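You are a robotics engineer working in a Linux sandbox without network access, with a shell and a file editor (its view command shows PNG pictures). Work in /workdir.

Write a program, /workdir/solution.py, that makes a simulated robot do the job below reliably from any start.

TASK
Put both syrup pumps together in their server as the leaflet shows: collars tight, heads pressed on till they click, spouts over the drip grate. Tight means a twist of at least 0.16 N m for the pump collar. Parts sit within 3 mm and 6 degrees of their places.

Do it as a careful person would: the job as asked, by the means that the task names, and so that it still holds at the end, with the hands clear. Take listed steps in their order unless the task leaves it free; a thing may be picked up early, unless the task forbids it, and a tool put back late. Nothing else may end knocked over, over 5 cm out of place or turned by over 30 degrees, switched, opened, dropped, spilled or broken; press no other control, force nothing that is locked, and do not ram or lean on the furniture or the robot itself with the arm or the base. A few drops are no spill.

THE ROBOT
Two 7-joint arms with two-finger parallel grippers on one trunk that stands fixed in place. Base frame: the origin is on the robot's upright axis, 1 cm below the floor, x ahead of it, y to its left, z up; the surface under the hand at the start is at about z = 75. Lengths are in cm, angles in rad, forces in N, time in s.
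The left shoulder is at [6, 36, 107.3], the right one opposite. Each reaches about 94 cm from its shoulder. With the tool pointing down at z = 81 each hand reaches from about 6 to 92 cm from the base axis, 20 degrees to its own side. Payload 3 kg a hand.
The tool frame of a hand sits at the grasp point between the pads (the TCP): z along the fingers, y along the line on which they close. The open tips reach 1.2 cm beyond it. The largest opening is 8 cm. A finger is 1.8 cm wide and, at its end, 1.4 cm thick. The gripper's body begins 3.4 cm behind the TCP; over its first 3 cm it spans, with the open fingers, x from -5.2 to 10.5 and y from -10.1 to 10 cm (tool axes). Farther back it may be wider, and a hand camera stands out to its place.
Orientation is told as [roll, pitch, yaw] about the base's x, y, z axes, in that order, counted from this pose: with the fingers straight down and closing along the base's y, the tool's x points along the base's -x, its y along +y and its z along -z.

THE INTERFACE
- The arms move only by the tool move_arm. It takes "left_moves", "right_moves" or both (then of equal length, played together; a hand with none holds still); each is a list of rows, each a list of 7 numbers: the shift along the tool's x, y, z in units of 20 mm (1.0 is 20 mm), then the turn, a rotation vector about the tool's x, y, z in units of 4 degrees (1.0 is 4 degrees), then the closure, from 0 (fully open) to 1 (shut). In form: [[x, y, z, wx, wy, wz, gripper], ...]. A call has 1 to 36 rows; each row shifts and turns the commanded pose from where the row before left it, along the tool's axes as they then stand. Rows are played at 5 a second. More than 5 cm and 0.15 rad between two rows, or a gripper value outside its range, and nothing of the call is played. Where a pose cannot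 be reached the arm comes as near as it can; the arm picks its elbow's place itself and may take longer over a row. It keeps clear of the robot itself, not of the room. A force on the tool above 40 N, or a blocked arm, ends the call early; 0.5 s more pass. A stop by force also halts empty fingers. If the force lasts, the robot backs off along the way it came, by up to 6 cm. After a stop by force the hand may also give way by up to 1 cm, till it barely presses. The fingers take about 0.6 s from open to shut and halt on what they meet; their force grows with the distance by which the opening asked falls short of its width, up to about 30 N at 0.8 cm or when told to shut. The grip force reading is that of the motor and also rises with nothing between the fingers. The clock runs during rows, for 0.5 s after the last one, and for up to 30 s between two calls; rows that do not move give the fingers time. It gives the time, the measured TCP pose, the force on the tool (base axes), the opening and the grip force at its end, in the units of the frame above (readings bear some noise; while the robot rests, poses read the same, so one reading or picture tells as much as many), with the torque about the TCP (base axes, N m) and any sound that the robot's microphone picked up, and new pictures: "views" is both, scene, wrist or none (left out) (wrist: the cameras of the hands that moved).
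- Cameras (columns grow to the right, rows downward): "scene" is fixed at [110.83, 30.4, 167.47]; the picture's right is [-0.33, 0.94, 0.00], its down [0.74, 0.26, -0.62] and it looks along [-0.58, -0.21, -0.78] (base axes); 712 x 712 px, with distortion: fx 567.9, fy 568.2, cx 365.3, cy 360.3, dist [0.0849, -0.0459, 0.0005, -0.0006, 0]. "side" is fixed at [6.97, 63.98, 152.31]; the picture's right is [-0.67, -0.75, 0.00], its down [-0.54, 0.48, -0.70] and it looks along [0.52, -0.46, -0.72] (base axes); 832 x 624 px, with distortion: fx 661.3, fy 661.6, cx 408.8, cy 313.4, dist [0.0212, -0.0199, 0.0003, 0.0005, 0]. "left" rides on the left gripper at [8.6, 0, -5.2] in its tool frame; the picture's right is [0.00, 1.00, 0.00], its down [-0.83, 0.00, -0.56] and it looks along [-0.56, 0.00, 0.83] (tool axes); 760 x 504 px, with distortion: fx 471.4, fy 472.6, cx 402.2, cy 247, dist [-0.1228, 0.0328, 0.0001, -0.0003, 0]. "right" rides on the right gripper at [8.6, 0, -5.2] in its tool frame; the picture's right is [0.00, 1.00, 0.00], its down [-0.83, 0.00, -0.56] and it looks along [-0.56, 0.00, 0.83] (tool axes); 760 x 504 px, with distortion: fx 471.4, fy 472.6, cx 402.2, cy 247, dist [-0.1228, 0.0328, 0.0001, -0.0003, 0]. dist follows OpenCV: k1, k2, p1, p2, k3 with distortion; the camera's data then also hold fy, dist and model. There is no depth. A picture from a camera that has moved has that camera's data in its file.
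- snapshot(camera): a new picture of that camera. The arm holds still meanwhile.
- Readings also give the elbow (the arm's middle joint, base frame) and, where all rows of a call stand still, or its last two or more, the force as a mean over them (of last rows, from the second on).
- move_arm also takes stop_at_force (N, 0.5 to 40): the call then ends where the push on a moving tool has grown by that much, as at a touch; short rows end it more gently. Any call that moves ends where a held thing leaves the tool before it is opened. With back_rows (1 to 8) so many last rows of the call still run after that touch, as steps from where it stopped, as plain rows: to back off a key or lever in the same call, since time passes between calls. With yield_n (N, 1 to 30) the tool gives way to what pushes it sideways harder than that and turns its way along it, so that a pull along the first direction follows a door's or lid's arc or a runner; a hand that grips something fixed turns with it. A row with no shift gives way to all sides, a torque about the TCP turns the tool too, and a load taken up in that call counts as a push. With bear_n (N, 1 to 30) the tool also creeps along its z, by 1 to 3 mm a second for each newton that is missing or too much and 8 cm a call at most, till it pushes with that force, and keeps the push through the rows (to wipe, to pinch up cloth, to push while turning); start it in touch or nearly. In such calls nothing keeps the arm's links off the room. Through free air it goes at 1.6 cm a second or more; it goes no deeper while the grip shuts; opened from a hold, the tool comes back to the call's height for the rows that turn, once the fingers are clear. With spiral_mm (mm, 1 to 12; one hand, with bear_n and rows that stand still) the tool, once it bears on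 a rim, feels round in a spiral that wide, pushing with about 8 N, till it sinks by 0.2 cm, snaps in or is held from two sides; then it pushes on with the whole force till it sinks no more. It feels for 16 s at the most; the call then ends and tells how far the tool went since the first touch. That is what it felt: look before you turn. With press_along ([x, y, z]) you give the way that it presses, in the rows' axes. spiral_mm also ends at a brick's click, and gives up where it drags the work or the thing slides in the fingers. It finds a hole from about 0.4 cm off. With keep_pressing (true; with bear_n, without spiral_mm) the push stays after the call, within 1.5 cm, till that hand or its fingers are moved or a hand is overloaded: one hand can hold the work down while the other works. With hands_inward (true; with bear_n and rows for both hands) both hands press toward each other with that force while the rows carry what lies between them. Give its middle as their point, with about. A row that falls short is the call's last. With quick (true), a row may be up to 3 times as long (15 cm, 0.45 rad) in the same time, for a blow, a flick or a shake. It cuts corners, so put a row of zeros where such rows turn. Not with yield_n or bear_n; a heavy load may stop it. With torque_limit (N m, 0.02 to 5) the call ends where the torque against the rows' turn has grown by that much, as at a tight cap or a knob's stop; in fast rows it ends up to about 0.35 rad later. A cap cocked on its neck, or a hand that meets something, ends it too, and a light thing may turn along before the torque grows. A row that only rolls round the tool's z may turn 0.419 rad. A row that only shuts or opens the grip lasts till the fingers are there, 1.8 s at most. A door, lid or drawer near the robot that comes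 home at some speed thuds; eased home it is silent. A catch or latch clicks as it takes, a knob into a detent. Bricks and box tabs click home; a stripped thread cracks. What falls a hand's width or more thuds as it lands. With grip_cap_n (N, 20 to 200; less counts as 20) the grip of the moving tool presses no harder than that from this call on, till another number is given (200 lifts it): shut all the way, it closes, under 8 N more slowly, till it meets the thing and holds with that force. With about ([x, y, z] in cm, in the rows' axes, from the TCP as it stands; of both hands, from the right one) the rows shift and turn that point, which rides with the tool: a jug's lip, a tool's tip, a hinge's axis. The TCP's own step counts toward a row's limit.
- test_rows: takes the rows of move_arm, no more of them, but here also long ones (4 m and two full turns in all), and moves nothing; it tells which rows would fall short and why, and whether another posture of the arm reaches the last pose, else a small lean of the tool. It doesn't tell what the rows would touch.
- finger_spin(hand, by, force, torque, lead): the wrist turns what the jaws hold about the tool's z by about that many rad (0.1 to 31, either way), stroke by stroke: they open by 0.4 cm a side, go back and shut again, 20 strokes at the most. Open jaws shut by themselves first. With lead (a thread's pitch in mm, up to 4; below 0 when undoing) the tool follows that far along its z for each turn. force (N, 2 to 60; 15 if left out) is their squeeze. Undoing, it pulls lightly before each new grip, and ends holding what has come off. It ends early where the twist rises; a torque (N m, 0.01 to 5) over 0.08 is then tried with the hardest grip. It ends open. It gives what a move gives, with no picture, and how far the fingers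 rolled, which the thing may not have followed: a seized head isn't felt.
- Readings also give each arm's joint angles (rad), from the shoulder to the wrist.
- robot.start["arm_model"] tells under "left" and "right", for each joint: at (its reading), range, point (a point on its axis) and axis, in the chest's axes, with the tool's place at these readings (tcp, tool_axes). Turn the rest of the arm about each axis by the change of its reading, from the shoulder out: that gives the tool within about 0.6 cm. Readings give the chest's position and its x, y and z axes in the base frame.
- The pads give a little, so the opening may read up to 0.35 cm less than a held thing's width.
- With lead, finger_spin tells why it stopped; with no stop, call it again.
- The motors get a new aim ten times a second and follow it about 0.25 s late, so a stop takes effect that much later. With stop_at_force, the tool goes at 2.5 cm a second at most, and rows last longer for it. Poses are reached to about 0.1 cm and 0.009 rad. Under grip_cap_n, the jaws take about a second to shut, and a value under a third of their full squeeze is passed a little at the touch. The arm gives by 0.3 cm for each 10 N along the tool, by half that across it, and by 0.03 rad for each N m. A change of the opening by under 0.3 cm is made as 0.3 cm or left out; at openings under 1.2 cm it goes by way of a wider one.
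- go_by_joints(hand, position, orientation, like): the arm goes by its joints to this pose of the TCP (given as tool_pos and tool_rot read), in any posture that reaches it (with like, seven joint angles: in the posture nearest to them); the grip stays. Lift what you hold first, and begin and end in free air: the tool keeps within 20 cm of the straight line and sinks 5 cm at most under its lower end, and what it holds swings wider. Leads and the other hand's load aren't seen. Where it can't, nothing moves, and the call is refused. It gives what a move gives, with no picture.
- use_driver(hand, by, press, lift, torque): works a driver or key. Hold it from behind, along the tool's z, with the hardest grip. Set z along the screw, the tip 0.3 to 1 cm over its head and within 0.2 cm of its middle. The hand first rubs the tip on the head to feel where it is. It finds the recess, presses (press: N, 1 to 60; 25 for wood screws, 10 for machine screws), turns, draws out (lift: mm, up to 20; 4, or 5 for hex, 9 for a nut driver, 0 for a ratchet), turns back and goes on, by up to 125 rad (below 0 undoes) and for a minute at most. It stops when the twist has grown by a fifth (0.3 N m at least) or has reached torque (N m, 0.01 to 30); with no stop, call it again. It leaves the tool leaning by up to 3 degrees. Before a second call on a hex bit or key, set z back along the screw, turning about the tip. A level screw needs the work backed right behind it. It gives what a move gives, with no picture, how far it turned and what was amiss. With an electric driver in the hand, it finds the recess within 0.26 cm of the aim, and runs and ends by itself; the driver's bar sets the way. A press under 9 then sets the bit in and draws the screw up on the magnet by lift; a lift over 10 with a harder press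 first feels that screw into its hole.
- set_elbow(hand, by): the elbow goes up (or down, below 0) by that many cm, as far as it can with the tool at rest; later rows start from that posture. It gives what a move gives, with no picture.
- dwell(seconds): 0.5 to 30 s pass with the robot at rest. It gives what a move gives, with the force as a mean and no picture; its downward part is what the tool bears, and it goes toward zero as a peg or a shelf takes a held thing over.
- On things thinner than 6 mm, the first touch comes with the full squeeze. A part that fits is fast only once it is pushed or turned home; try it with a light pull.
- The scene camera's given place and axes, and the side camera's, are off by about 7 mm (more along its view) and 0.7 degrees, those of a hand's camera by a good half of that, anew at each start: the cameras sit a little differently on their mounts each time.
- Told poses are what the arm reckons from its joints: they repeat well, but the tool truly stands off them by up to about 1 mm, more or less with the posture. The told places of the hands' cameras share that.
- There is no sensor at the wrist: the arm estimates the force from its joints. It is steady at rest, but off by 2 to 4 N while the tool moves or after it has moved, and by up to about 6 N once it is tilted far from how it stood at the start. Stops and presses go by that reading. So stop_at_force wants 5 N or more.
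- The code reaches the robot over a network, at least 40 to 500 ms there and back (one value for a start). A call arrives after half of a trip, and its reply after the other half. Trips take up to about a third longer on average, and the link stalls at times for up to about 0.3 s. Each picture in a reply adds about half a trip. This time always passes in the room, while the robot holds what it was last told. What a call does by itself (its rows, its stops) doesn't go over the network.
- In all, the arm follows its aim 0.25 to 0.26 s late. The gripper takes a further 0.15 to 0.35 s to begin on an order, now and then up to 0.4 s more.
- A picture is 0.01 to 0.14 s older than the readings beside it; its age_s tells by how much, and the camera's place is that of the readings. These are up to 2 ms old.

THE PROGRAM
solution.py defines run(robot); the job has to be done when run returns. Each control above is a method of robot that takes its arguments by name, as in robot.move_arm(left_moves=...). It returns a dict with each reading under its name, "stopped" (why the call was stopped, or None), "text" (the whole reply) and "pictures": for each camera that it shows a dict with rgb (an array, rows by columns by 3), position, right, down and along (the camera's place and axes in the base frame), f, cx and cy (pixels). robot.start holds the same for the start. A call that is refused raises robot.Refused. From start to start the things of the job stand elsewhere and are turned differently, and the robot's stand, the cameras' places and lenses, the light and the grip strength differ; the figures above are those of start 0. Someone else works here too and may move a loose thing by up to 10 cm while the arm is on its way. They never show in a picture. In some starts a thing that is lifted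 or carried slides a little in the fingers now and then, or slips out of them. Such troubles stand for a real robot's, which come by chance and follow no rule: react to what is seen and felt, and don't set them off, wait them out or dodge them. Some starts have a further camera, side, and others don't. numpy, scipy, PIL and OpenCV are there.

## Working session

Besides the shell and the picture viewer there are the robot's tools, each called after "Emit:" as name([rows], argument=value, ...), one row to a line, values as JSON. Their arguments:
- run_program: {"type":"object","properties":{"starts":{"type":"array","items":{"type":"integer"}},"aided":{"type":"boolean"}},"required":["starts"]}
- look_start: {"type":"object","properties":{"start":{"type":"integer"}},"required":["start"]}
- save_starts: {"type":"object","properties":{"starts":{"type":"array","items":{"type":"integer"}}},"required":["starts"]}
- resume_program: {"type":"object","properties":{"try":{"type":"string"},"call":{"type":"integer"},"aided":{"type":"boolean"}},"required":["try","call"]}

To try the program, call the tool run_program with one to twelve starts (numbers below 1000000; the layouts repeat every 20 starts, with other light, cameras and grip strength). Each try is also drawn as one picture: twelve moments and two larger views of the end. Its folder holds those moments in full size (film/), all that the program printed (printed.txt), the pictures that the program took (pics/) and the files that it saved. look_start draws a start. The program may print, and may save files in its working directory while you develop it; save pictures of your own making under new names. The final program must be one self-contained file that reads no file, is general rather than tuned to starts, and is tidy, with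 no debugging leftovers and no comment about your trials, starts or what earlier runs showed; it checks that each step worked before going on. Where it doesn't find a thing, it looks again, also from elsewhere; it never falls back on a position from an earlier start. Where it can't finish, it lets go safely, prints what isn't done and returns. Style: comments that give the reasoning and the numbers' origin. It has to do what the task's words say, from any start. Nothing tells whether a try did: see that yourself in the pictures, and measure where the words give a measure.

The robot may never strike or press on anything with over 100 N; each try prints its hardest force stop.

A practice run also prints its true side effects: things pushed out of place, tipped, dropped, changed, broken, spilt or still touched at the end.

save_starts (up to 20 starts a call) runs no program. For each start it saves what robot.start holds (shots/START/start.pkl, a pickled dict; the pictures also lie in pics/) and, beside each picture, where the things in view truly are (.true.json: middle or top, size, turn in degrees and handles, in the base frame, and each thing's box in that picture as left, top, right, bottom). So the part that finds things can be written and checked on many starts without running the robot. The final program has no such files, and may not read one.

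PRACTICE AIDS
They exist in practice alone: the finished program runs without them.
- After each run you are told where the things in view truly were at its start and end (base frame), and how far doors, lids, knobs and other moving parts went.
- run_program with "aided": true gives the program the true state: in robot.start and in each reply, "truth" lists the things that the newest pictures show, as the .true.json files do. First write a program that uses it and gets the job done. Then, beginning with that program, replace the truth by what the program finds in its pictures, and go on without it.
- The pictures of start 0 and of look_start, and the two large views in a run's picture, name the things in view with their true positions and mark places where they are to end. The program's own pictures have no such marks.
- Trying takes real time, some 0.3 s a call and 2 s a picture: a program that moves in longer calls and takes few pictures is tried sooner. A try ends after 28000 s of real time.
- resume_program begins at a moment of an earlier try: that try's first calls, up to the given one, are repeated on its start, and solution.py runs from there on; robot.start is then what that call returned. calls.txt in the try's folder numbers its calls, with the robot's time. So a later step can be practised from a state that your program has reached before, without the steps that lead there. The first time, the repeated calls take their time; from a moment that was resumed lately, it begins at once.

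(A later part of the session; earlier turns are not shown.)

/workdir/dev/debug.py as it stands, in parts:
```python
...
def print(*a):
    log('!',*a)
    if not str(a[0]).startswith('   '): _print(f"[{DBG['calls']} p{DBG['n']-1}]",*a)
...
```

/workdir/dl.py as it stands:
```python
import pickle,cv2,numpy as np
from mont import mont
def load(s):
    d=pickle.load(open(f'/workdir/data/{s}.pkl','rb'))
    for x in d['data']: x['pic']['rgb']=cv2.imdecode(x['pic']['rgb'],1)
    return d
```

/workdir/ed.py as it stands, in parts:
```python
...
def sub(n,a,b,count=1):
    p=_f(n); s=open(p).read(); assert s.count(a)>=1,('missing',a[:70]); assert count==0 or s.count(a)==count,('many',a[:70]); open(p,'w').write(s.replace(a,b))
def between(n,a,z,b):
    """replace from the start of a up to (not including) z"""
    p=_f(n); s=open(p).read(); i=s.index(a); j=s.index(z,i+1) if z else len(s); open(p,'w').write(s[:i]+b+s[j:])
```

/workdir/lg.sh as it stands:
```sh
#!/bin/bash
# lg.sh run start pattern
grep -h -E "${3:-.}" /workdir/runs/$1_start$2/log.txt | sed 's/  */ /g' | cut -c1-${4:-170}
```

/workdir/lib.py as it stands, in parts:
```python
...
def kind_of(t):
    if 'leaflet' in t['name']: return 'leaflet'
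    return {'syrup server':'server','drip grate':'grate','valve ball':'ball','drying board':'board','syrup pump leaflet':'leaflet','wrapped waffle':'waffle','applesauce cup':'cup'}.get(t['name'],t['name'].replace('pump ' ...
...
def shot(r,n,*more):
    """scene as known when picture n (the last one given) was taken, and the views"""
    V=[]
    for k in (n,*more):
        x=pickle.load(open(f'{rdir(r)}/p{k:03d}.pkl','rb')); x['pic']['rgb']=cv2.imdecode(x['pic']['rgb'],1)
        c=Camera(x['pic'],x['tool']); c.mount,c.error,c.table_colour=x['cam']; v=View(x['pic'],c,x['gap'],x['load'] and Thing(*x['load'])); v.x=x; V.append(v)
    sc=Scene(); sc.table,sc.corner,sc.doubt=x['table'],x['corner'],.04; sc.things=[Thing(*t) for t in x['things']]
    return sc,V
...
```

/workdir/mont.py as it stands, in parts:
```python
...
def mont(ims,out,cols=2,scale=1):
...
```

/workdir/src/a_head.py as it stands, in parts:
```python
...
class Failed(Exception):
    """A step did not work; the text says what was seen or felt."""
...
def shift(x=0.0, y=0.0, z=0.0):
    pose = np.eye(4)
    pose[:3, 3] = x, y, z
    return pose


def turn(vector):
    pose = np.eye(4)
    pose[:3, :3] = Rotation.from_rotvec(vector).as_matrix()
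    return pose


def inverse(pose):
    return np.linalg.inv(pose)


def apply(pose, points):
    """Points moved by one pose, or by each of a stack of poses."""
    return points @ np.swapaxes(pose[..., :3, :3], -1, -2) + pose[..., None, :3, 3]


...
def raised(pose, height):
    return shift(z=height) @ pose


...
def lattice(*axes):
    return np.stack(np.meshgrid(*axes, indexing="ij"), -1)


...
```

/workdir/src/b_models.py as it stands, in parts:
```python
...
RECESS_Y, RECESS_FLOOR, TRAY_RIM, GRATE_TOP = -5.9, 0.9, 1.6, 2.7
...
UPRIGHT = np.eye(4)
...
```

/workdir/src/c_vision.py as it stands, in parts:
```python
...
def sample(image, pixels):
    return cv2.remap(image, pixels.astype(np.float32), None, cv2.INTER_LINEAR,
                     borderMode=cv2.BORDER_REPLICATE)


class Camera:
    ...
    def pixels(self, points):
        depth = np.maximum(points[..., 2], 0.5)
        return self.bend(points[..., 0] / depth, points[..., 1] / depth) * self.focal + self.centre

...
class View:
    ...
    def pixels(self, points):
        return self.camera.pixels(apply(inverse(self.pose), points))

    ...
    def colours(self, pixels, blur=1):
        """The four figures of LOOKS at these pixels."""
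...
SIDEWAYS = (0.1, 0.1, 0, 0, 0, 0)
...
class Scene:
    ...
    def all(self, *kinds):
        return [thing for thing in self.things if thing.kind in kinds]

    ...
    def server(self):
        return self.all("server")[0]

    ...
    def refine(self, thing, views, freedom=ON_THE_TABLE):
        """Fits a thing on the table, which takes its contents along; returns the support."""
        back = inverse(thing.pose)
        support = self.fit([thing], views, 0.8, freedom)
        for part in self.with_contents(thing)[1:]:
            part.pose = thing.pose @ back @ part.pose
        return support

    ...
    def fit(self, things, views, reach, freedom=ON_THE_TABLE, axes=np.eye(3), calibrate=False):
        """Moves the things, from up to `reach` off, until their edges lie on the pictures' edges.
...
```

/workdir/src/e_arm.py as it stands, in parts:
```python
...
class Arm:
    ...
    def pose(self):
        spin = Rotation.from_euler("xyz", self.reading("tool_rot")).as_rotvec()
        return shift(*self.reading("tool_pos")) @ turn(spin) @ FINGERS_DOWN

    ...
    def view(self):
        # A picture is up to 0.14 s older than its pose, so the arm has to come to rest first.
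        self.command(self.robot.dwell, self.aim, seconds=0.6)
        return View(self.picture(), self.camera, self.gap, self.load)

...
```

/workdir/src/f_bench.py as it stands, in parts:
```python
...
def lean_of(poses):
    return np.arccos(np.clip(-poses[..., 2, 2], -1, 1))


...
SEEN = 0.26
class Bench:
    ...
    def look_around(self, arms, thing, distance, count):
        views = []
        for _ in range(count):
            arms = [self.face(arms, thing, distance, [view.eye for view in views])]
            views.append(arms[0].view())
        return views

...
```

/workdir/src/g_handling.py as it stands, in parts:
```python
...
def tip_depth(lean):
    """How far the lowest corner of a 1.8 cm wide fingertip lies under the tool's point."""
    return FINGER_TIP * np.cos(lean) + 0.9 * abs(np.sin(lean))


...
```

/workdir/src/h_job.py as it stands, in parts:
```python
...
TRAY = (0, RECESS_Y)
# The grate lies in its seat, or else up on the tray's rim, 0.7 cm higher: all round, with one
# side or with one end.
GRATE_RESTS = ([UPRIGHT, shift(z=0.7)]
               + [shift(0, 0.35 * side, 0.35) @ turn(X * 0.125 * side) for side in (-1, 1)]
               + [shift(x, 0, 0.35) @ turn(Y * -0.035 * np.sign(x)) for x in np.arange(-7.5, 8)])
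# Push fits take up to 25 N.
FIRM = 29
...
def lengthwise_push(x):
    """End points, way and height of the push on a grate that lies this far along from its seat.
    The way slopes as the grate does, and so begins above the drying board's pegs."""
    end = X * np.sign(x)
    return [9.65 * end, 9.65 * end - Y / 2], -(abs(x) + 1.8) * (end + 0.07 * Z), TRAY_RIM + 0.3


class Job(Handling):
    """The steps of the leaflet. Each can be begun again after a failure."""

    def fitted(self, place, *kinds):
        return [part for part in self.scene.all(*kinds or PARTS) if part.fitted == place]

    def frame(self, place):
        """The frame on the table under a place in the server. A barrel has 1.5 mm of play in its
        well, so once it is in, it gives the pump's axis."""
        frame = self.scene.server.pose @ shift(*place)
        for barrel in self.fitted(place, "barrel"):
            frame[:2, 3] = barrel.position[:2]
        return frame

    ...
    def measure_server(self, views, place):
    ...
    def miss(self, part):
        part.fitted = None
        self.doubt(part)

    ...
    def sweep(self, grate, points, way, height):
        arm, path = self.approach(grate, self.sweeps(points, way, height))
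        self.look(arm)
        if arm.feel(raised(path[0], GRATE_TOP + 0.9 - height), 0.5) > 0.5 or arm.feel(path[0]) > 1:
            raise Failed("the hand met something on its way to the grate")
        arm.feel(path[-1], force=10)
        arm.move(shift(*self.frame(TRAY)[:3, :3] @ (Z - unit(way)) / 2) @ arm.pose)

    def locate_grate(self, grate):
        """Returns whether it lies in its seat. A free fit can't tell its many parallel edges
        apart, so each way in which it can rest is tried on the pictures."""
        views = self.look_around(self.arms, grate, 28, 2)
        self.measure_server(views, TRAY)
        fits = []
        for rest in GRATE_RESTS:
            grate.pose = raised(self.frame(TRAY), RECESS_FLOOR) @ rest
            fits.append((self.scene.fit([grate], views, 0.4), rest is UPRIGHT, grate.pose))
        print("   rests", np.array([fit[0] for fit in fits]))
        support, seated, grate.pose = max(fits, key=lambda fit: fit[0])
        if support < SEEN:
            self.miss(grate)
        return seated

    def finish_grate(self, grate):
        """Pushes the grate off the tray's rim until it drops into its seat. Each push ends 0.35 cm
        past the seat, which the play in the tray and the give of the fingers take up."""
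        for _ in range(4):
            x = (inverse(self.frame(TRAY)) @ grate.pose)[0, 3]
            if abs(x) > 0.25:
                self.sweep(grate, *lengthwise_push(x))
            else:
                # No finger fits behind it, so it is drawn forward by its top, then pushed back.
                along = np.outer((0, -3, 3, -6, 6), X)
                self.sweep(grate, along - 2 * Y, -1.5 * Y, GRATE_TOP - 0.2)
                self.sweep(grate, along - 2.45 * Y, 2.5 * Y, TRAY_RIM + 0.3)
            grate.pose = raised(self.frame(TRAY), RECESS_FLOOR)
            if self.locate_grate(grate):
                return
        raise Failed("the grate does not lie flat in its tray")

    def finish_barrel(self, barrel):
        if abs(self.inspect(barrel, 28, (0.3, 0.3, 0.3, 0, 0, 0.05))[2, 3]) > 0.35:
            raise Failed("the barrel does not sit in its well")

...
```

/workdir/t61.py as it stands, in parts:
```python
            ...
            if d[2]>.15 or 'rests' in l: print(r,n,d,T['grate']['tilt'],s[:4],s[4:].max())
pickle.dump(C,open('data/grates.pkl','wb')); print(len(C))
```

```bash
cd /workdir && for s in 44 58 43; do ./lg.sh 035 $s '^\[[0-9]+ p(2[2-9]|3[01])\] +\. ' 130 | head -24; echo; done; cat > t60.py <<'E'
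from lib import *
for r,ns in (('035_44',(23,27,31)),('035_58',(23,26,30)),('035_43',(23,))):
  for n in ns:
    sc,(v,)=shot(r,n); l=lean_of(v.tool); T={kind_of(t):t for t in v.x['truth']}
    print(r,n,l.round(2),(GRATE_TOP+tip_depth(l)).round(2),(inverse(sc.server.pose@shift(*TRAY))@v.tool)[:3,3],'table err',sc.table-T['server']['foot_top_z'][0] if 'server' in T else '')
E
python3 t60.py; cat t10.py
```

```text
[98 p23] . l stop7 z 5.05 off [-0.04 -0.07 -0.04] F [-0.5 0.7 2.9] gap 0.0 
[99 p23] . l stop7 z 4.48 off [-0.01 -0.11 0.49] F [0.4 0.4 4.8] gap 0.0 STOP 6 /6 
[100 p23] . l stop7 z 4.47 off [-0.08 -0.09 0.48] F [ 0.1 -0.8 5.2] gap 0.0 STOP 3 /3 
[101 p23] . l stop10 z 4.49 off [ 0.37 -0.02 0.5 ] F [ 0. -1.1 4.2] gap 0.0 STOP 8 /8 
[102 p23] . l stop10 z 4.49 off [ 0.03 -0.04 0.5 ] F [ 2.1 -1.8 6.9] gap 0.0 
[114 p24] . r stop7 z 4.79 off [-0.01 0.13 -0.01] F [-1.6 -0.3 2.4] gap 0.0 
[115 p24] . r stop7 z 3.09 off [-0.03 0.12 -0.01] F [-2.1 0.5 2.9] gap 0.0 
[116 p24] . r stop10 z 3.12 off [-0.19 0.13 0.02] F [-8.6 -2.5 3.9] gap 0.0 
[130 p27] . r stop7 z 5.1 off [-0.02 -0.04 0.01] F [-0.6 -0.3 1. ] gap 0.0 
[131 p27] . r stop7 z 4.19 off [-0.06 -0.05 0.2 ] F [-2.6 -2.6 3.9] gap 0.0 
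[132 p27] . r stop10 z 4.19 off [ 0.03 -0.02 0.2 ] F [0.5 0.5 4.8] gap 0.0 
[140 p28] . r stop7 z 4.79 off [-0.09 0.03 -0.01] F [-0.2 -0.9 2.7] gap 0.0 
[141 p28] . r stop7 z 3.16 off [-0.1 -0.01 0.06] F [-1.1 0.7 1.7] gap 0.0 
[142 p28] . r stop10 z 3.1 off [-0.39 0.04 0. ] F [-3.9 -1.9 -0.5] gap 0.0 STOP 13/13 
[143 p28] . r stop10 z 3.09 off [-0.32 0.06 -0.01] F [-10.9 -4.9 1.5] gap 0.0 
[157 p31] . r stop7 z 5.17 off [-0.11 0.03 0.08] F [-2.9 1.5 1.9] gap 0.0 
[158 p31] . r stop7 z 4.18 off [-0.02 -0.05 0.19] F [-3.1 -2.8 4.7] gap 0.0 
[159 p31] . r stop10 z 4.22 off [0.89 0.03 0.23] F [-3.5 1.1 3.1] gap 0.0 STOP 6 /8 
[160 p31] . r stop10 z 4.2 off [0.24 0. 0.21] F [ 1.6 -0.7 4.5] gap 0.0 

[98 p24] . r stop7 z 11.24 off [-0.04 0.03 -0.06] F [-2.2 -0.3 1.2] gap 4.69 
[99 p24] . r grip200 z 11.26 off [-0.04 0.03 -0.04] F [-1.8 1.2 -0.6] gap 3.27 
[107 p25] . r stop7 z 11.27 off [ 0.1 -0.02 0.32] F [-1.6 -0.6 0.1] gap 3.27 STOP 9 /9 
[108 p25] . r stop7 z 11.27 off [ 0.11 -0.04 0.32] F [-1.1 -1.3 0.5] gap 3.27 STOP 2 /2 
[117 p26] . r stop7 z 5.09 off [-0.08 -0.01 -0.01] F [-1.8 0. 1.9] gap 0.0 
[118 p26] . r stop7 z 4.29 off [-0.03 0.1 0.29] F [-1.5 0.9 6.4] gap 0.0 
[119 p26] . r stop10 z 4.28 off [ 0.07 -0.1 0.28] F [-2.3 -4. 6.1] gap 0.0 
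[127 p27] . r stop7 z 5.13 off [ 0.03 -0.03 0.03] F [-1.3 -1.3 0.5] gap 0.0 
[128 p27] . r stop7 z 3.37 off [ 0. -0.01 -0.03] F [0.1 0.3 1.2] gap 0.0 
[129 p27] . r stop10 z 3.43 off [-0. 0.13 0.03] F [-0.1 3.4 0.4] gap 0.0 
[144 p30] . r stop7 z 5.1 off [-0.03 0.08 0. ] F [-1.9 -0.1 0.5] gap 0.0 
[145 p30] . r stop7 z 4.07 off [-0.01 0.12 0.07] F [-1.6 -0.8 0.8] gap 0.0 
[146 p30] . r stop10 z 4.2 off [-0.09 -1.16 0.2 ] F [-2.2 -0.2 1.8] gap 0.0 STOP 4 /8 
[147 p30] . r stop10 z 3.99 off [-0.04 -0.23 -0.01] F [-1.6 -5.1 1.5] gap 0.0 
[155 p31] . r stop7 z 5.1 off [0.07 0.11 0. ] F [-2.4 0.2 1.9] gap 0.0 
[156 p31] . r stop7 z 3.34 off [ 0.04 0.09 -0.06] F [-0.4 -0.7 1. ] gap 0.0 
[157 p31] . r stop10 z 3.34 off [ 0.06 0.12 -0.06] F [-1. 1.3 -0.4] gap 0.0 

[98 p23] . l stop7 z 5.08 off [ 0.08 -0.02 -0.01] F [-1.6 0.3 -0.3] gap 0.0 
[99 p23] . l stop7 z 4.52 off [ 0.06 -0.08 0.53] F [-1.7 0.3 0.2] gap 0.0 STOP 6 /6 
[100 p23] . l stop7 z 4.51 off [ 0.08 -0.03 0.52] F [-2.2 -1.2 0. ] gap 0.0 STOP 3 /3 
[101 p23] . l stop10 z 4.62 off [ 0.72 -0.19 0.63] F [-1.3 1.1 0.8] gap 0.0 STOP 7 /8 
[102 p23] . l stop10 z 4.62 off [ 0.11 -0.05 0.63] F [-1.9 0.1 3.8] gap 0.0 STOP 5 /5 
[103 p23] . l stop10 z 4.58 off [ 0.05 -0.06 0.59] F [ 2.5 -0.8 6.3] gap 0.0 
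[111 p24] . l stop7 z 4.85 off [0.01 0.01 0.05] F [-1.2 0.4 0.3] gap 0.0 
[112 p24] . l stop7 z 3.12 off [ 0.04 -0.04 0.02] F [-1.1 -0.6 -0.4] gap 0.0 
[113 p24] . l stop10 z 3.13 off [-0.29 -0.01 0.03] F [-4.5 1.4 -0.4] gap 0.0 STOP 13/13 
[114 p24] . l stop10 z 3.12 off [-0.19 -0.01 0.02] F [-10.6 3.5 1.9] gap 0.0 
[131 p28] . l stop7 z 11.26 off [ 0.01 0.03 -0.04] F [-1. 0.4 -2.4] gap 4.73 
[132 p28] . l grip200 z 11.25 off [ 0. 0.03 -0.05] F [-1.9 -0.2 -0.5] gap 3.26 
[142 p30] . l stop7 z 14.42 off [-0.02 0.04 -0.04] F [-0.4 0.3 -2.4] gap 3.26 
[143 p30] . l stop7 z 13.04 off [-0. -0.01 0.08] F [-1.3 0.2 0. ] gap 3.26 

035_44 23 0.6 4.2 [7.27 0.26 9.03] table err -0.09461303707082891
035_44 27 0.6 4.2 [-4.18  0.18  8.98] table err -0.09461303707082891
035_44 31 0.6 4.2 [-4.21  0.25  9.04] table err -0.09461303707082891
035_58 23 0.01 3.9 [-6.19 -1.39 29.17] table err 0.028046116055577386
035_58 26 0.6 4.2 [ 0.07 -0.09  8.93] table err 0.028046116055577386
035_58 30 0.6 4.2 [ 0.04 -0.13  9.05] table err 0.028046116055577386
035_43 23 0.6 4.2 [7.22 0.32 9.01] table err -0.08429379938549175
# dry planning on the 20 layouts with an ideal robot
from lib import *
import lib,sys,time
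class Fake:
    class Refused(Exception): pass
    def __init__(s,d): s.start=d['start']; s.d=d; s.n=0
    def snapshot(s,camera): return {'pictures':{camera:[x['pic'] for x in s.d['data'] if x['hand']==camera][0]}}
    move_arm=go_by_joints=dwell=None
def command(self,control,aim,**k):
    self.robot.n+=1; R=self.readings; h=self.hand; self.aim=aim
    R[h+'_tool_pos']=aim[:3,3]; R[h+'_tool_rot']=Rotation.from_matrix((aim@FINGERS_DOWN)[:3,:3]).as_euler('xyz')
    R[h+'_finger_gap']=self.opening or getattr(self,'w',0); q,sl=self.chain.solve(aim[None]); R[h+'_joint angles']=q[0]; R[h+'_ft_torque']=[0,0,.5*(self.opening==0)]
    if sl[0]<0: print('   UNREACHABLE',aim[:3,3])
Arm.command=command; Arm.spans=lambda s,k:True
class V0:
    def __init__(s,a): s.tool=a.pose; s.eye=(a.pose@CAMERA)[:3,3]
Arm.view=lambda s:V0(s); Scene.vanished=lambda s,v:[]; Scene.fit=lambda *a,**k:1; Handling.measure_load=lambda *a:1
p0=Handling.pick; LOG=[]
def pick(s,part,arm,pose): arm.w=PARTS[part.kind].width; LOG.append(f'{part.kind[:3]}{arm.hand[0].upper()}{lean_of(pose):.1f}'); p0(s,part,arm,pose)
Handling.pick=pick; Handling.check_way_up=lambda *a:0
_p=print
lib.print=lambda *a,**k:None if str(a[0]).startswith('   ') else _p(*a,**k)
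r0=Job.press; Job.press=lambda s,*a:r0(s,*a)*0
s0=Job.plan_stroke
def ps(s,*a): r=s0(s,*a); LOG.append(f'[{r[0].hand[0]}{len(r[1])}]'); return r
Job.plan_stroke=ps
Job.look_into_bore=lambda s,p:s.approach(p,[[looking(s.frame(p.fitted)[:3,3]+Z*33.35,0,y,l)] for l in (.3,.6,.85) for y in YAWS],0)
l0=Job.locate_grate
def lg(s,g): l0(s,g); s.k=getattr(s,'k',0)+1; return s.k>1
Job.locate_grate=lg
Handling.seek=lambda s,t:0; sl0=Handling.push
def sl(s,t,a,p): LOG.append(f"PUSH{t.kind}{(p[-1]-p[0])[:3,3].round()}{a.hand[0]}{lean_of(p[0]):.1f}"); sl0(s,t,a,p)
Handling.push=sl
def dry(s,change=None):
    d,cams,V,sc=restore(s); t0=time.time(); LOG.clear()
    if change: change(sc)
    def fe(self): self.survey(); self.scene=sc
    Bench.find_everything=fe; r=Fake(d); run(r); print(s,' '.join(LOG),r.n,'calls',round(time.time()-t0),'s',flush=True)
if __name__=='__main__':
    for s in map(int,sys.argv[1:]): dry(s)
```

```bash
cd /workdir && cat > t62.py <<'E'
from lib import *
C=pickle.load(open('data/grates.pkl','rb'))
ims=[]
for r,n in (('035_57',22),('035_44',30),('035_58',33),('031_39',22),('038_69',27),('025_0',22),('025_9',22),('035_49',22)):
    sc,V=shot(r,n-1,n); sc.refine(sc.server,V); F=sc.server.pose@shift(*TRAY,GRATE_TOP-.15)
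    G=lattice(np.arange(-12,12,.03),np.arange(4,-4,-.03),[0])[:,:,0].swapaxes(0,1)
    for v in V:
        im=sample(v.rgb,v.pixels(apply(F,G)))[...,::-1].copy()
        for y in range(-3,4): cv2.line(im,(0,int((4-y)/.03)),(20,int((4-y)/.03)),(0,255,255))
        cv2.rectangle(im,(int(2/.03),int(1.2/.03)),(int(22/.03),int(6.8/.03)),(0,255,0))
        cv2.putText(im,f'{r} {apply(inverse(F),v.eye)[0].round()}',(30,20),0,.6,(0,255,255),1); ims.append(im)
mont(ims,'v/a.png',2,.8)
E
python3 t62.py
```

```text
(no output)
```

View /workdir/v/a.png

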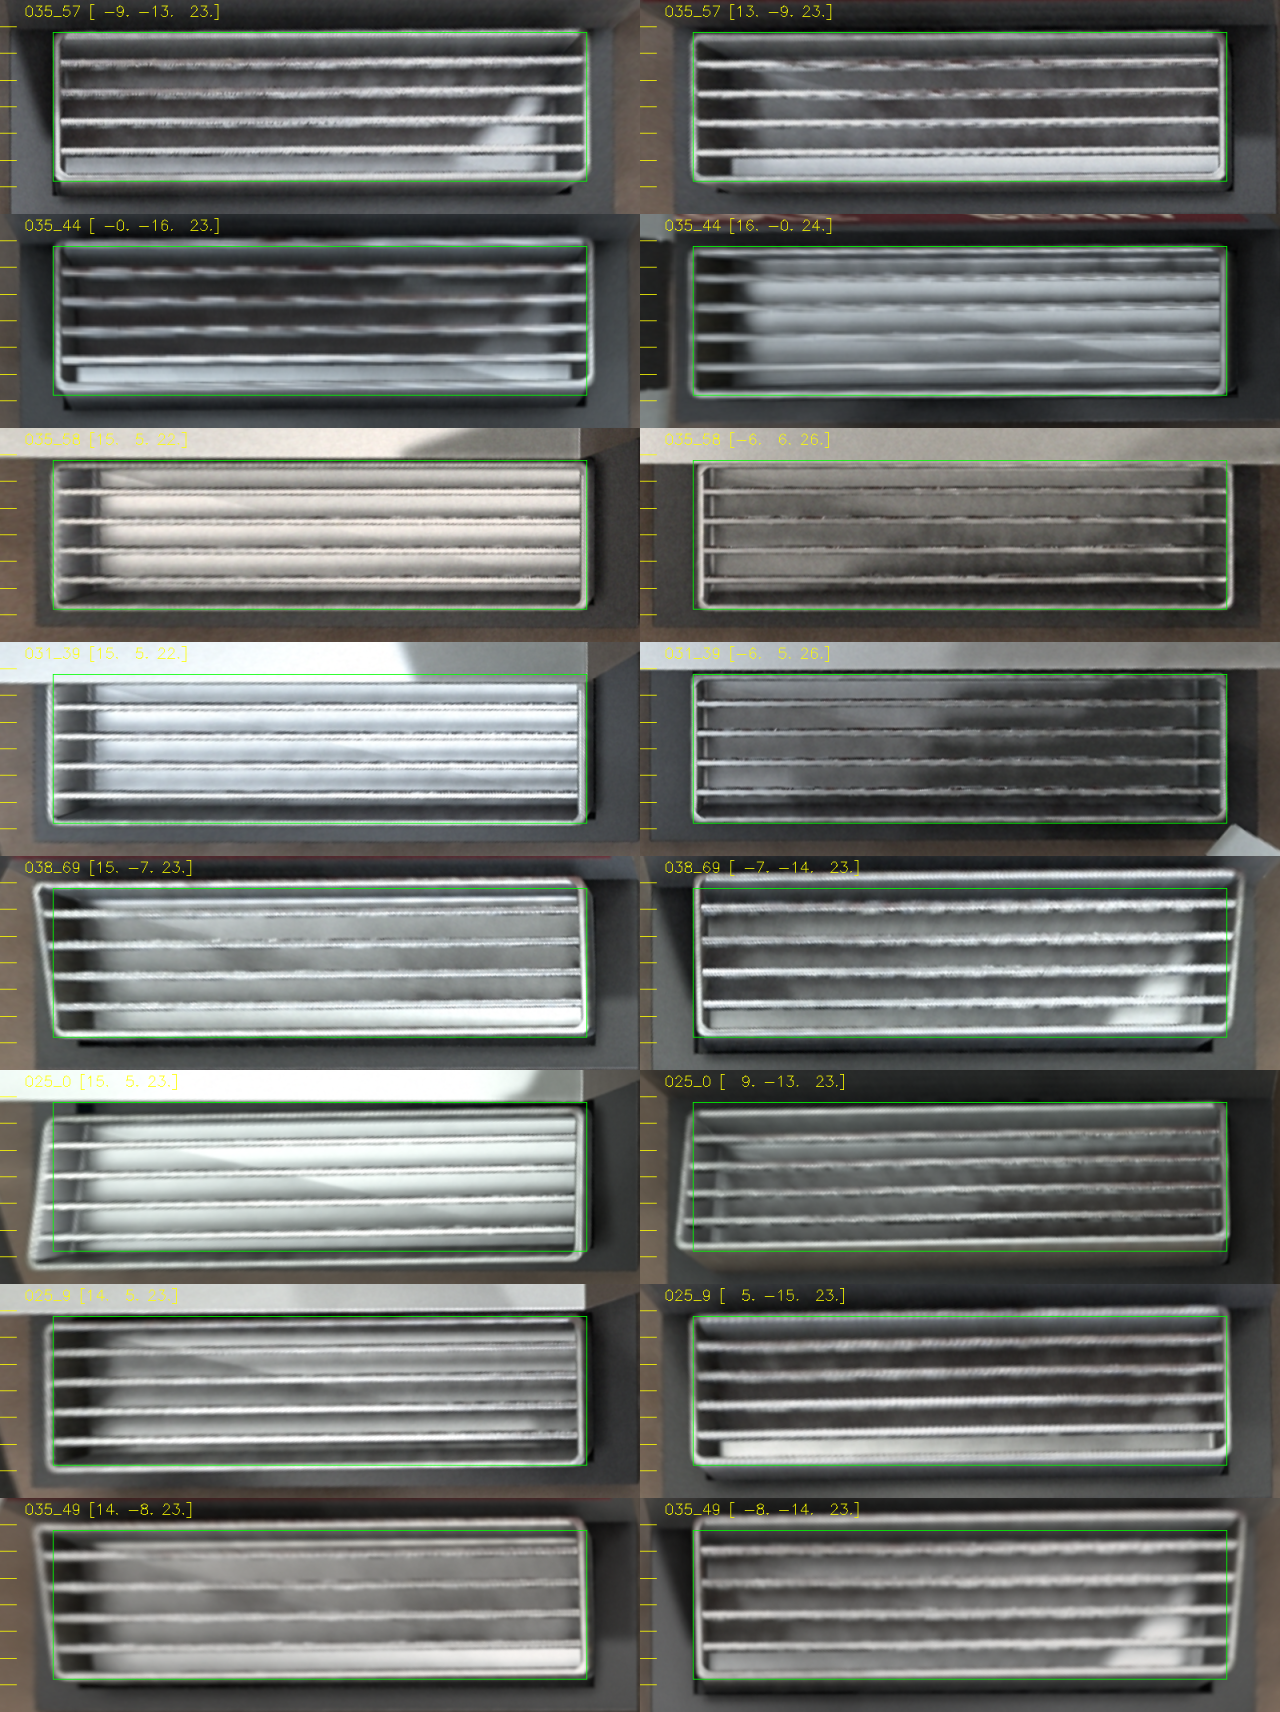

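```bash
cd /workdir && cat > t62.py <<'E'
from lib import *
import sys
C=pickle.load(open('data/grates.pkl','rb'))
H,L=float(sys.argv[1]),float(sys.argv[2])
def wires(view,pose):
    out=[]
    for across,along,places in ((X,Y*2.3,(-L,L)),(Y,X*3,(-2.7,-1.66,-.55,.55,1.66,2.7))):
        offs=np.arange(-.9,.91,.04)
        lines=np.add.outer(places,offs).reshape(-1,1,1)*across+np.linspace(-1,1,30)[:,None]*along+Z*H
        light=view.colours(view.pixels(apply(pose,lines)))[...,0].mean(1).reshape(len(places),-1)
        ridge=(light[:,5:-5]-np.maximum(light[:,:-10],light[:,10:]))
        s=np.sqrt(ridge.clip(0)).mean(0)
        out.append((s.max(),offs[5+s.argmax()]))
    return np.array(out)
M=[]
for r,n,d,t in C:
    if r<'017': continue
    sc,V=shot(r,n-1,n); sc.refine(sc.server,V); F=sc.server.pose@shift(*TRAY,RECESS_FLOOR)
    S=np.array([[wires(v,F@rest) for v in V] for rest in GRATE_RESTS])
    e=S[:,:,0,0].sum(1); b=S[:,:,1,0].sum(1); s=e+b; k=s.argmax()
    M.append((d[2]>.15,s[0]-s[1:].max()))
    if len(sys.argv)>3: print(r,n,d.round(1),t,'|',k,(s[0]-s[1:].max()).round(2),e[[0,1,2,3,11,12]],b[[0,2,3]],(GRATE_RESTS[k][0,3]+S[k,:,0,1].mean()).round(2),'BAD'*int((k==0)==(d[2]>.15)))
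M=np.array(M); print(H,L,np.sort(M[M[:,0]==0,1])[:8],np.sort(M[M[:,0]==1,1])[-8:])
E
python3 t62.py 1.7 9.88 v | sed 's/  */ /g' | cut -c1-130
```

```text
017_0 21 [ 7.1 -0.2 0.7] 0 | 19 -0.91 [0.09 0.07 0.11 0.07 0.1 0.09] [0.92 1.05 0.66] 7.3 
017_0 24 [ 1.8 -0. 0.4] 2 | 14 -1.26 [0.1 0.12 0.13 0.09 0.1 0.12] [0.77 0.47 0.39] 1.86 
017_0 27 [1.5 0.1 0.4] 2 | 13 -1.25 [0.08 0.09 0.11 0.08 0.11 0.26] [0.77 0.46 0.4 ] 1.64 
017_0 30 [1.2 0. 0.4] 2 | 13 -1.21 [0.1 0.24 0.17 0.13 0.1 0.28] [0.75 0.47 0.4 ] 1.3 
017_0 33 [0.9 0.1 0.4] 2 | 13 -1.03 [0.23 0.24 0.22 0.22 0.1 1.15] [0.78 0.47 0.38] 0.98 
017_0 36 [0.1 0.1 0. ] 0 | 0 0.37 [1.15 0.65 0.67 0.58 0.67 0.94] [0.85 0.52 0.41] 0.08 
020_1 26 [7.2 0. 0.6] 3 | 19 -0.62 [0.06 0.08 0.1 0.09 0.09 0.09] [1.06 0.77 1.05] 7.32 
020_1 29 [-0. 0.1 0. ] 0 | 0 0.94 [1.42 0.74 0.7 0.66 0.75 0.74] [1.04 0.74 0.78] -0.02 
020_3 21 [7.3 0.3 0.7] 0 | 19 -0.64 [0.05 0.07 0.08 0.07 0.06 0.07] [1.37 0.98 0.84] 7.3 
020_3 24 [-0.1 0.6 0.4] 8 | 3 -1.22 [0.68 0.68 0.63 1.44 0.93 0.81] [0.78 0.58 1.23] -0.08 
020_3 27 [0. 0.1 0. ] 0 | 0 1.06 [1.48 0.76 0.7 0.69 0.78 0.8 ] [1.31 0.81 0.92] 0.02 
020_4 21 [7.2 0.2 0.7] 0 | 19 -0.5 [0.02 0.02 0.03 0.03 0.04 0.07] [1. 0.59 0.67] 7.3 
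020_4 30 [1.9 0.1 0.4] 2 | 13 -1.07 [0.08 0.07 0.07 0.07 0.09 0.07] [1.02 0.51 0.45] 1.94 
020_4 32 [1.9 0.1 0.4] 2 | 13 -0.96 [0.1 0.14 0.1 0.09 0.22 0.1 ] [1.08 0.59 0.45] 2.08 
020_4 35 [ 0.1 -0. 0. ] 0 | 0 0.4 [0.91 0.63 0.59 0.69 0.28 0.68] [0.98 0.65 0.43] 0.16 
020_4 38 [-0. -0. 0.] 0 | 0 0.28 [0.93 0.68 0.6 0.71 0.88 0.68] [0.98 0.67 0.46] 0.04 
022_4 22 [-0. -0. 0.] 0 | 0 0.61 [1.45 0.79 0.79 0.78 1.11 0.81] [0.98 0.71 0.44] -0.08 
022_5 30 [ 0.1 -0. 0. ] 0 | 0 1.04 [1.42 0.7 0.66 0.64 0.7 0.71] [1.03 0.73 0.72] 0.08 
025_0 22 [-0.1 -0.3 0.4] 7 | 2 -1.0 [0.59 0.58 1.08 0.56 0.59 0.59] [0.53 1.05 0.41] -0.08 
025_0 26 [-0. 0.1 0. ] 0 | 0 0.35 [1.14 0.66 0.68 0.58 0.68 0.95] [0.87 0.52 0.42] 0.0 
025_1 25 [0. 0.3 0.4] 7 | 3 -1.0 [0.63 0.64 0.64 1.28 0.64 0.71] [0.63 0.47 0.97] 0.04 
025_1 29 [-0. 0.1 0. ] 0 | 0 0.76 [1.22 0.61 0.55 0.48 0.63 0.58] [0.89 0.8 0.62] -0.04 
025_10 29 [ 0. -0. 0.] 0 | 0 0.73 [1.43 0.74 0.75 0.71 1.02 0.77] [1.07 0.78 0.5 ] 0.06 
025_11 22 [ 0.1 -0.1 0. ] 0 | 0 0.66 [1.41 0.77 0.8 0.78 0.8 0.98] [0.93 0.62 0.4 ] 0.1 
025_2 25 [0.1 0.1 0. ] 0 | 0 0.66 [1.26 0.64 0.59 0.52 0.83 0.62] [1.08 0.63 0.69] 0.12 
025_2 29 [0.1 0.1 0. ] 0 | 0 0.7 [1.14 0.61 0.46 0.51 0.79 0.66] [1.08 0.64 0.69] 0.1 
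025_5 49 [ 0.1 -0. 0. ] 0 | 0 1.02 [1.41 0.67 0.66 0.62 0.7 0.72] [1.05 0.75 0.73] 0.08 
025_6 25 [ 0. -0. 0.] 0 | 0 0.5 [1.15 0.67 0.63 0.56 0.69 0.86] [0.81 0.57 0.5 ] -0.04 
025_7 22 [ 0. -0. 0.] 0 | 0 0.73 [1.32 0.63 0.61 0.57 0.66 0.79] [1.01 0.55 0.76] -0.02 
025_8 22 [-0. 0.1 0. ] 0 | 0 0.62 [1.45 0.73 0.72 0.7 1.08 0.76] [1.08 0.81 0.49] 0.08 
025_9 22 [-0.1 0.1 0. ] 0 | 0 0.02 [0.91 0.73 0.72 0.87 0.73 1.08] [1.27 0.66 0.86] -0.06 
025_9 26 [-0.1 0.1 0. ] 0 | 0 0.2 [0.97 0.7 0.75 0.84 0.99 1.04] [1.28 0.89 0.82] -0.06 
031_22 31 [0.1 0.3 0.4] 8 | 3 -1.04 [0.69 0.68 0.56 1.29 0.69 0.91] [0.67 0.51 1.11] 0.12 
031_22 35 [-0. 0.1 0. ] 0 | 0 0.53 [1.1 0.63 0.43 0.48 0.98 0.64] [1.17 0.71 0.71] 0.18 
031_32 22 [ 0. -0. -0.] 0 | 0 0.89 [1.43 0.65 0.63 0.54 0.77 0.69] [1.01 0.61 0.64] -0.06 
031_33 30 [ 0.1 0. -0. ] 0 | 0 0.76 [1.51 0.78 0.76 0.75 0.81 1.02] [1.1 0.56 0.84] 0.08 
031_34 22 [ 0.1 -0. 0. ] 0 | 0 0.91 [1.34 0.66 0.6 0.59 0.66 0.73] [1.21 0.97 0.73] 0.04 
031_35 22 [-0.1 0.1 0. ] 0 | 0 0.92 [1.39 0.7 0.62 0.66 0.71 0.74] [1.1 0.89 0.65] -0.06 
031_36 22 [-0.1 -0.3 0.4] 7 | 2 -0.96 [0.67 0.68 1.35 0.54 0.85 0.64] [0.85 1.13 0.65] -0.04 
031_36 26 [0. 0.1 0. ] 0 | 0 0.95 [1.53 0.77 0.75 0.71 0.9 0.8 ] [1.29 1.02 0.63] -0.08 
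031_39 22 [-0.1 0.1 0. ] 0 | 0 0.33 [1.29 0.74 0.73 0.67 1.06 0.74] [0.94 0.63 0.88] -0.12 
031_39 26 [-0.1 0.1 0. ] 0 | 0 0.3 [1.34 0.75 0.73 0.68 1.08 0.74] [0.88 0.65 0.85] -0.06 
035_42 37 [-1. 0.1 0.4] 2 | 11 -0.8 [0.36 0.17 0.2 0.17 1.17 0.05] [1.06 0.59 0.49] -0.98 
035_42 40 [ 0.1 0.1 -0. ] 0 | 0 0.51 [1.16 0.61 0.6 0.56 0.89 0.62] [0.98 0.55 0.52] 0.12 
035_43 22 [-0.1 -0.1 0.3] 7 | 2 -1.03 [0.72 0.7 1.29 0.7 0.72 0.71] [0.54 1. 0.42] -0.06 
035_43 26 [0. 0.1 0. ] 0 | 0 0.81 [1.24 0.64 0.6 0.55 0.64 0.67] [1.06 0.68 0.72] 0.02 
035_44 22 [-0. -0.2 0.4] 7 | 2 -1.04 [0.83 0.8 1.4 0.78 0.8 0.91] [0.52 0.99 0.4 ] -0.02 
035_44 26 [-0. 0.1 -0. ] 0 | 0 0.22 [0.87 0.7 0.64 0.74 0.9 0.71] [1.08 0.73 0.49] 0.04 
035_44 30 [-0. 0.1 -0. ] 0 | 11 -0.13 [0.76 0.72 0.63 0.71 1.12 0.94] [1.02 0.7 0.6 ] 0.06 BAD
035_44 34 [-0. 0.1 -0. ] 0 | 11 -0.05 [0.77 0.69 0.56 0.69 1.07 0.88] [1.02 0.73 0.62] 0.06 BAD
035_44 38 [-0. 0.1 -0. ] 0 | 0 0.01 [0.76 0.69 0.62 0.74 0.91 0.98] [1.04 0.73 0.63] -0.02 
035_44 42 [-0. 0.1 -0. ] 0 | 11 -0.04 [0.84 0.71 0.62 0.71 1.14 0.92] [1.05 0.74 0.61] 0.04 BAD
035_49 22 [0.1 0.1 0.4] 7 | 3 -0.94 [0.71 0.72 0.67 1.26 0.71 0.71] [0.58 0.39 0.97] 0.06 
035_49 26 [0.1 0. 0. ] 0 | 0 0.74 [1.29 0.68 0.66 0.64 0.7 0.84] [1.09 0.85 0.56] 0.06 
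035_56 22 [ 0. -0.2 0.3] 7 | 2 -0.84 [0.71 0.69 1.29 0.56 0.92 0.68] [0.91 1.17 0.67] 0.0 
035_56 26 [-0.1 0.1 0. ] 0 | 0 0.79 [1.39 0.75 0.71 0.7 0.89 0.78] [1.26 1. 0.63] -0.06 
035_57 22 [-0.1 0. 0. ] 0 | 0 0.65 [1.57 0.85 0.87 0.84 1.19 1.02] [1.05 0.82 0.47] 0.0 
035_58 22 [ 0. -0.5 0.4] 8 | 2 -0.97 [0.73 0.74 1.36 0.67 0.74 0.73] [0.83 1.17 0.61] 0.02 
035_58 29 [ 0. -0. 0.] 0 | 0 0.4 [1.38 0.76 0.74 0.68 1.11 0.76] [0.89 0.61 0.73] 0.04 
035_58 33 [ 0.1 -0. 0. ] 0 | 0 0.4 [1.41 0.76 0.74 0.69 1.12 0.77] [0.85 0.61 0.74] 0.12 
035_58 37 [ 0.1 -0. 0. ] 0 | 0 0.36 [1.37 0.77 0.75 0.71 1.12 0.77] [0.87 0.58 0.73] 0.16 
035_58 41 [ 0.1 -0. 0. ] 0 | 0 0.34 [1.36 0.77 0.74 0.68 1.13 0.77] [0.86 0.59 0.71] 0.1 
035_59 22 [-0.1 0.1 0. ] 0 | 0 0.33 [1.32 0.73 0.74 0.67 1.09 0.73] [1.01 0.67 0.88] -0.08 
038_61 48 [0.1 0.1 0. ] 0 | 0 0.64 [1.46 0.76 0.7 0.64 1.12 0.75] [1.24 0.67 0.73] 0.1 
038_63 32 [0. 0. 0.] 0 | 0 1.06 [1.52 0.7 0.66 0.62 0.75 0.76] [1.22 0.79 0.81] -0.08 
038_66 38 [-0.1 -0.1 0. ] 0 | 0 0.44 [1.36 0.67 0.67 0.62 0.73 1.18] [0.92 0.62 0.58] -0.1 
038_69 27 [0.1 0.2 0.4] 7 | 3 -1.13 [0.74 0.75 0.68 1.41 0.75 0.74] [0.69 0.49 1.14] 0.08 
1.7 9.88 [-0.13 -0.05 -0.04 0.01 0.02 0.2 0.22 0.28] [-0.96 -0.94 -0.91 -0.84 -0.8 -0.64 -0.62 -0.5 ]
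```

```bash
cd /workdir && cp -r src src_bak4 && cat > e1.py <<'E'
from ed import *
between('h','# The grate lies in its seat, or else','# Push fits take','''# The grate lies in its seat, or else up on the tray's rim, 0.7 cm higher: with one side, with one
# end or all round.
GRATE_RESTS = ([UPRIGHT]
               + [shift(0, 0.35 * side, 0.35) @ turn(X * 0.125 * side) for side in (-1, 1)]
               + [shift(x, 0, 0.35) @ turn(Y * -0.035 * np.sign(x)) for x in np.arange(-7.5, 8)]
               + [shift(x, 0, 0.7) for x in range(-8, 9)])
# The wires of its top: the way across them, half their length as sampled, and their places.
GRATE_WIRES = ((X, 2.3 * Y, (-9.88, 9.88)), (Y, 3 * X, (-2.7, -1.66, -0.55, 0.55, 1.66, 2.7)))
''')
sub('h','class Job(Handling):','''def wire_contrast(view, pose):
    """How much brighter the grate's wires are than both their sides, 2 mm off, at the best shift of
    up to 7 mm. That leaves out the camera's errors and keeps what a tilt does to their pattern."""
    contrast, offsets = 0.0, np.arange(-0.9, 0.91, 0.04)
    for across, along, places in GRATE_WIRES:
        lines = (np.add.outer(places, offsets).reshape(-1, 1, 1) * across
                 + np.linspace(-along, along, 30) + 1.7 * Z)
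        light = view.colours(view.pixels(apply(pose, lines)))[..., 0]
        light = light.mean(1).reshape(len(places), -1)
        ridges = light[:, 5:-5] - np.maximum(light[:, :-10], light[:, 10:])
        contrast += np.sqrt(ridges.clip(0)).mean(0).max()
    return contrast


class Job(Handling):''')
between('h','    def locate_grate','    def finish_barrel','''    def locate_grate(self, grate):
        """Returns how it rests. A free fit can't tell its many parallel edges apart, so each way
        is tried on the pictures, which may have its distance 2 mm wrong."""
        views = self.look_around(self.arms, grate, 28, 2)
        self.measure_server(views, TRAY)
        seat = raised(self.frame(TRAY), RECESS_FLOOR)
        contrasts = [[[wire_contrast(view, raised(seat, error) @ rest) for error in (-0.2, 0, 0.2)]
                      for view in views] for rest in GRATE_RESTS]
        rest = GRATE_RESTS[np.max(contrasts, 2).sum(1).argmax()]
        grate.pose = seat @ rest
        if self.scene.fit([grate], views, 0.4, SIDEWAYS) < SEEN / 2:
            self.miss(grate)
        return rest

    def finish_grate(self, grate):
        """Pushes the grate off the tray's rim until it drops into its seat. Each push ends 0.35 cm
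        past the seat, which the play in the tray and the give of the fingers take up."""
        rest = inverse(self.frame(TRAY)) @ grate.pose
        for _ in range(5):
            x, y = rest[:2, 3]
            along = np.outer((0, -3, 3, -6, 6), X)
            if abs(x) > 0.25:
                self.sweep(grate, *lengthwise_push(x))
            elif y < -0.1:
                self.sweep(grate, along - 2.45 * Y, 2.5 * Y, TRAY_RIM + 0.3)
            else:  # no finger fits behind it, so it is drawn forward by its top
                self.sweep(grate, along - 2 * Y, -1.5 * Y, GRATE_TOP - 0.2)
            grate.pose = raised(self.frame(TRAY), RECESS_FLOOR)
            rest = self.locate_grate(grate)
            if rest is UPRIGHT:
                return
        raise Failed("the grate does not lie flat in its tray")

''')
E
cat ed.py; python3 e1.py; cat > t62.py <<'E'
from lib import *
import time
C=pickle.load(open('data/grates.pkl','rb'))
M=[]
for r,n,d,t in C:
    sc,V=shot(r,n-1,n); sc.refine(sc.server,V); F=sc.server.pose@shift(*TRAY,RECESS_FLOOR); t0=time.time()
    s=np.max([[[wire_contrast(v,raised(F,e)@rest) for e in (-.2,0,.2)] for v in V] for rest in GRATE_RESTS],2).sum(1)
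    g=sc.all('grate')[0]; g.pose=F@GRATE_RESTS[s.argmax()]
    M.append((d[2]>.15,s[0]-s[1:].max(),s.max(),sc.fit([g],V,.4,SIDEWAYS)))
    if d[2]>.15: print(r,n,d.round(1),t,GRATE_RESTS[s.argmax()][:3,3],np.array(M[-1][1:]),round(time.time()-t0,1))
M=np.array(M); print(np.sort(M[M[:,0]==0,1])[:8],np.sort(M[M[:,0]==1,1])[-8:],np.sort(M[:,2])[:5],np.sort(M[:,3])[:5])
E
python3 t62.py | sed 's/  */ /g'
```

```text
import glob
def _f(n): return glob.glob(f'/workdir/src/{n}_*.py')[0]
def sub(n,a,b,count=1):
    p=_f(n); s=open(p).read(); assert s.count(a)>=1,('missing',a[:70]); assert count==0 or s.count(a)==count,('many',a[:70]); open(p,'w').write(s.replace(a,b))
def between(n,a,z,b):
    """replace from the start of a up to (not including) z"""
    p=_f(n); s=open(p).read(); i=s.index(a); j=s.index(z,i+1) if z else len(s); open(p,'w').write(s[:i]+b+s[j:])
015_0 21 [7.4 0. 0.7] 0 [8. 0. 0.7] [-0.9 1.8 0.4] 0.3
015_0 24 [1.9 0.3 0.7] 0 [2. 0. 0.7] [-0.83 1.66 0.61] 0.3
015_0 30 [1.9 0.3 0.7] 0 [2.5 0. 0.35] [-0.84 1.92 0.29] 0.3
015_0 36 [1.9 0.3 0.7] 0 [1.5 0. 0.35] [-0.87 1.94 0.37] 0.3
015_0 39 [-0.1 0.2 0.4] 7 [0. 0.35 0.35] [-0.44 1.7 0.51] 0.3
015_0 42 [-0.1 0.3 0.4] 7 [0. 0.35 0.35] [-0.25 1.53 0.59] 0.3
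016_0 3 [-0.1 0.3 0.4] 7 [0. 0.35 0.35] [-0.35 2.22 0.55] 0.3
017_0 21 [ 7.1 -0.2 0.7] 0 [7. 0. 0.7] [-0.93 2.05 0.53] 0.3
017_0 24 [ 1.8 -0. 0.4] 2 [2.5 0. 0.35] [-1.22 2.13 0.45] 0.3
017_0 27 [1.5 0.1 0.4] 2 [1.5 0. 0.35] [-1.21 2.11 0.62] 0.2
017_0 30 [1.2 0. 0.4] 2 [1.5 0. 0.35] [-1.19 2.06 0.66] 0.3
017_0 33 [0.9 0.1 0.4] 2 [1.5 0. 0.35] [-0.71 2.05 0.7 ] 0.3
020_1 26 [7.2 0. 0.6] 3 [7.5 0. 0.35] [-1.13 2.28 0.63] 0.3
020_3 21 [7.3 0.3 0.7] 0 [7. 0. 0.7] [-1.21 2.68 0.45] 0.3
020_3 24 [-0.1 0.6 0.4] 8 [0. 0.35 0.35] [-1.11 2.67 0.39] 0.3
020_4 21 [7.2 0.2 0.7] 0 [7. 0. 0.7] [-1.08 2.12 0.51] 0.3
020_4 30 [1.9 0.1 0.4] 2 [1.5 0. 0.35] [-1.31 2.41 0.43] 0.3
020_4 32 [1.9 0.1 0.4] 2 [2.5 0. 0.35] [-1.19 2.38 0.47] 0.3
025_0 22 [-0.1 -0.3 0.4] 7 [ 0. -0.35 0.35] [-0.76 2.12 0.5 ] 0.3
025_1 25 [0. 0.3 0.4] 7 [0. 0.35 0.35] [-0.89 2.25 0.43] 0.3
031_22 31 [0.1 0.3 0.4] 8 [0. 0.35 0.35] [-0.8 2.4 0.63] 0.3
031_36 22 [-0.1 -0.3 0.4] 7 [ 0. -0.35 0.35] [-0.87 2.48 0.51] 0.3
035_42 37 [-1. 0.1 0.4] 2 [-0.5 0. 0.35] [-0.43 2.22 0.45] 0.3
035_43 22 [-0.1 -0.1 0.3] 7 [ 0. -0.35 0.35] [-1. 2.28 0.59] 0.3
035_44 22 [-0. -0.2 0.4] 7 [ 0. -0.35 0.35] [-1.02 2.39 0.59] 0.3
035_49 22 [0.1 0.1 0.4] 7 [0. 0.35 0.35] [-0.85 2.22 0.49] 0.3
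035_56 22 [ 0. -0.2 0.3] 7 [ 0. -0.35 0.35] [-0.8 2.46 0.51] 0.3
035_58 22 [ 0. -0.5 0.4] 8 [ 0. -0.35 0.35] [-0.5 2.53 0.62] 0.3
038_69 27 [0.1 0.2 0.4] 7 [0. 0.35 0.35] [-0.9 2.55 0.51] 0.3
[0.19 0.19 0.19 0.2 0.21 0.22 0.23 0.26] [-0.8 -0.76 -0.71 -0.5 -0.44 -0.43 -0.35 -0.25] [1.53 1.66 1.7 1.8 1.92] [0.29 0.33 0.37 0.37 0.37]
```

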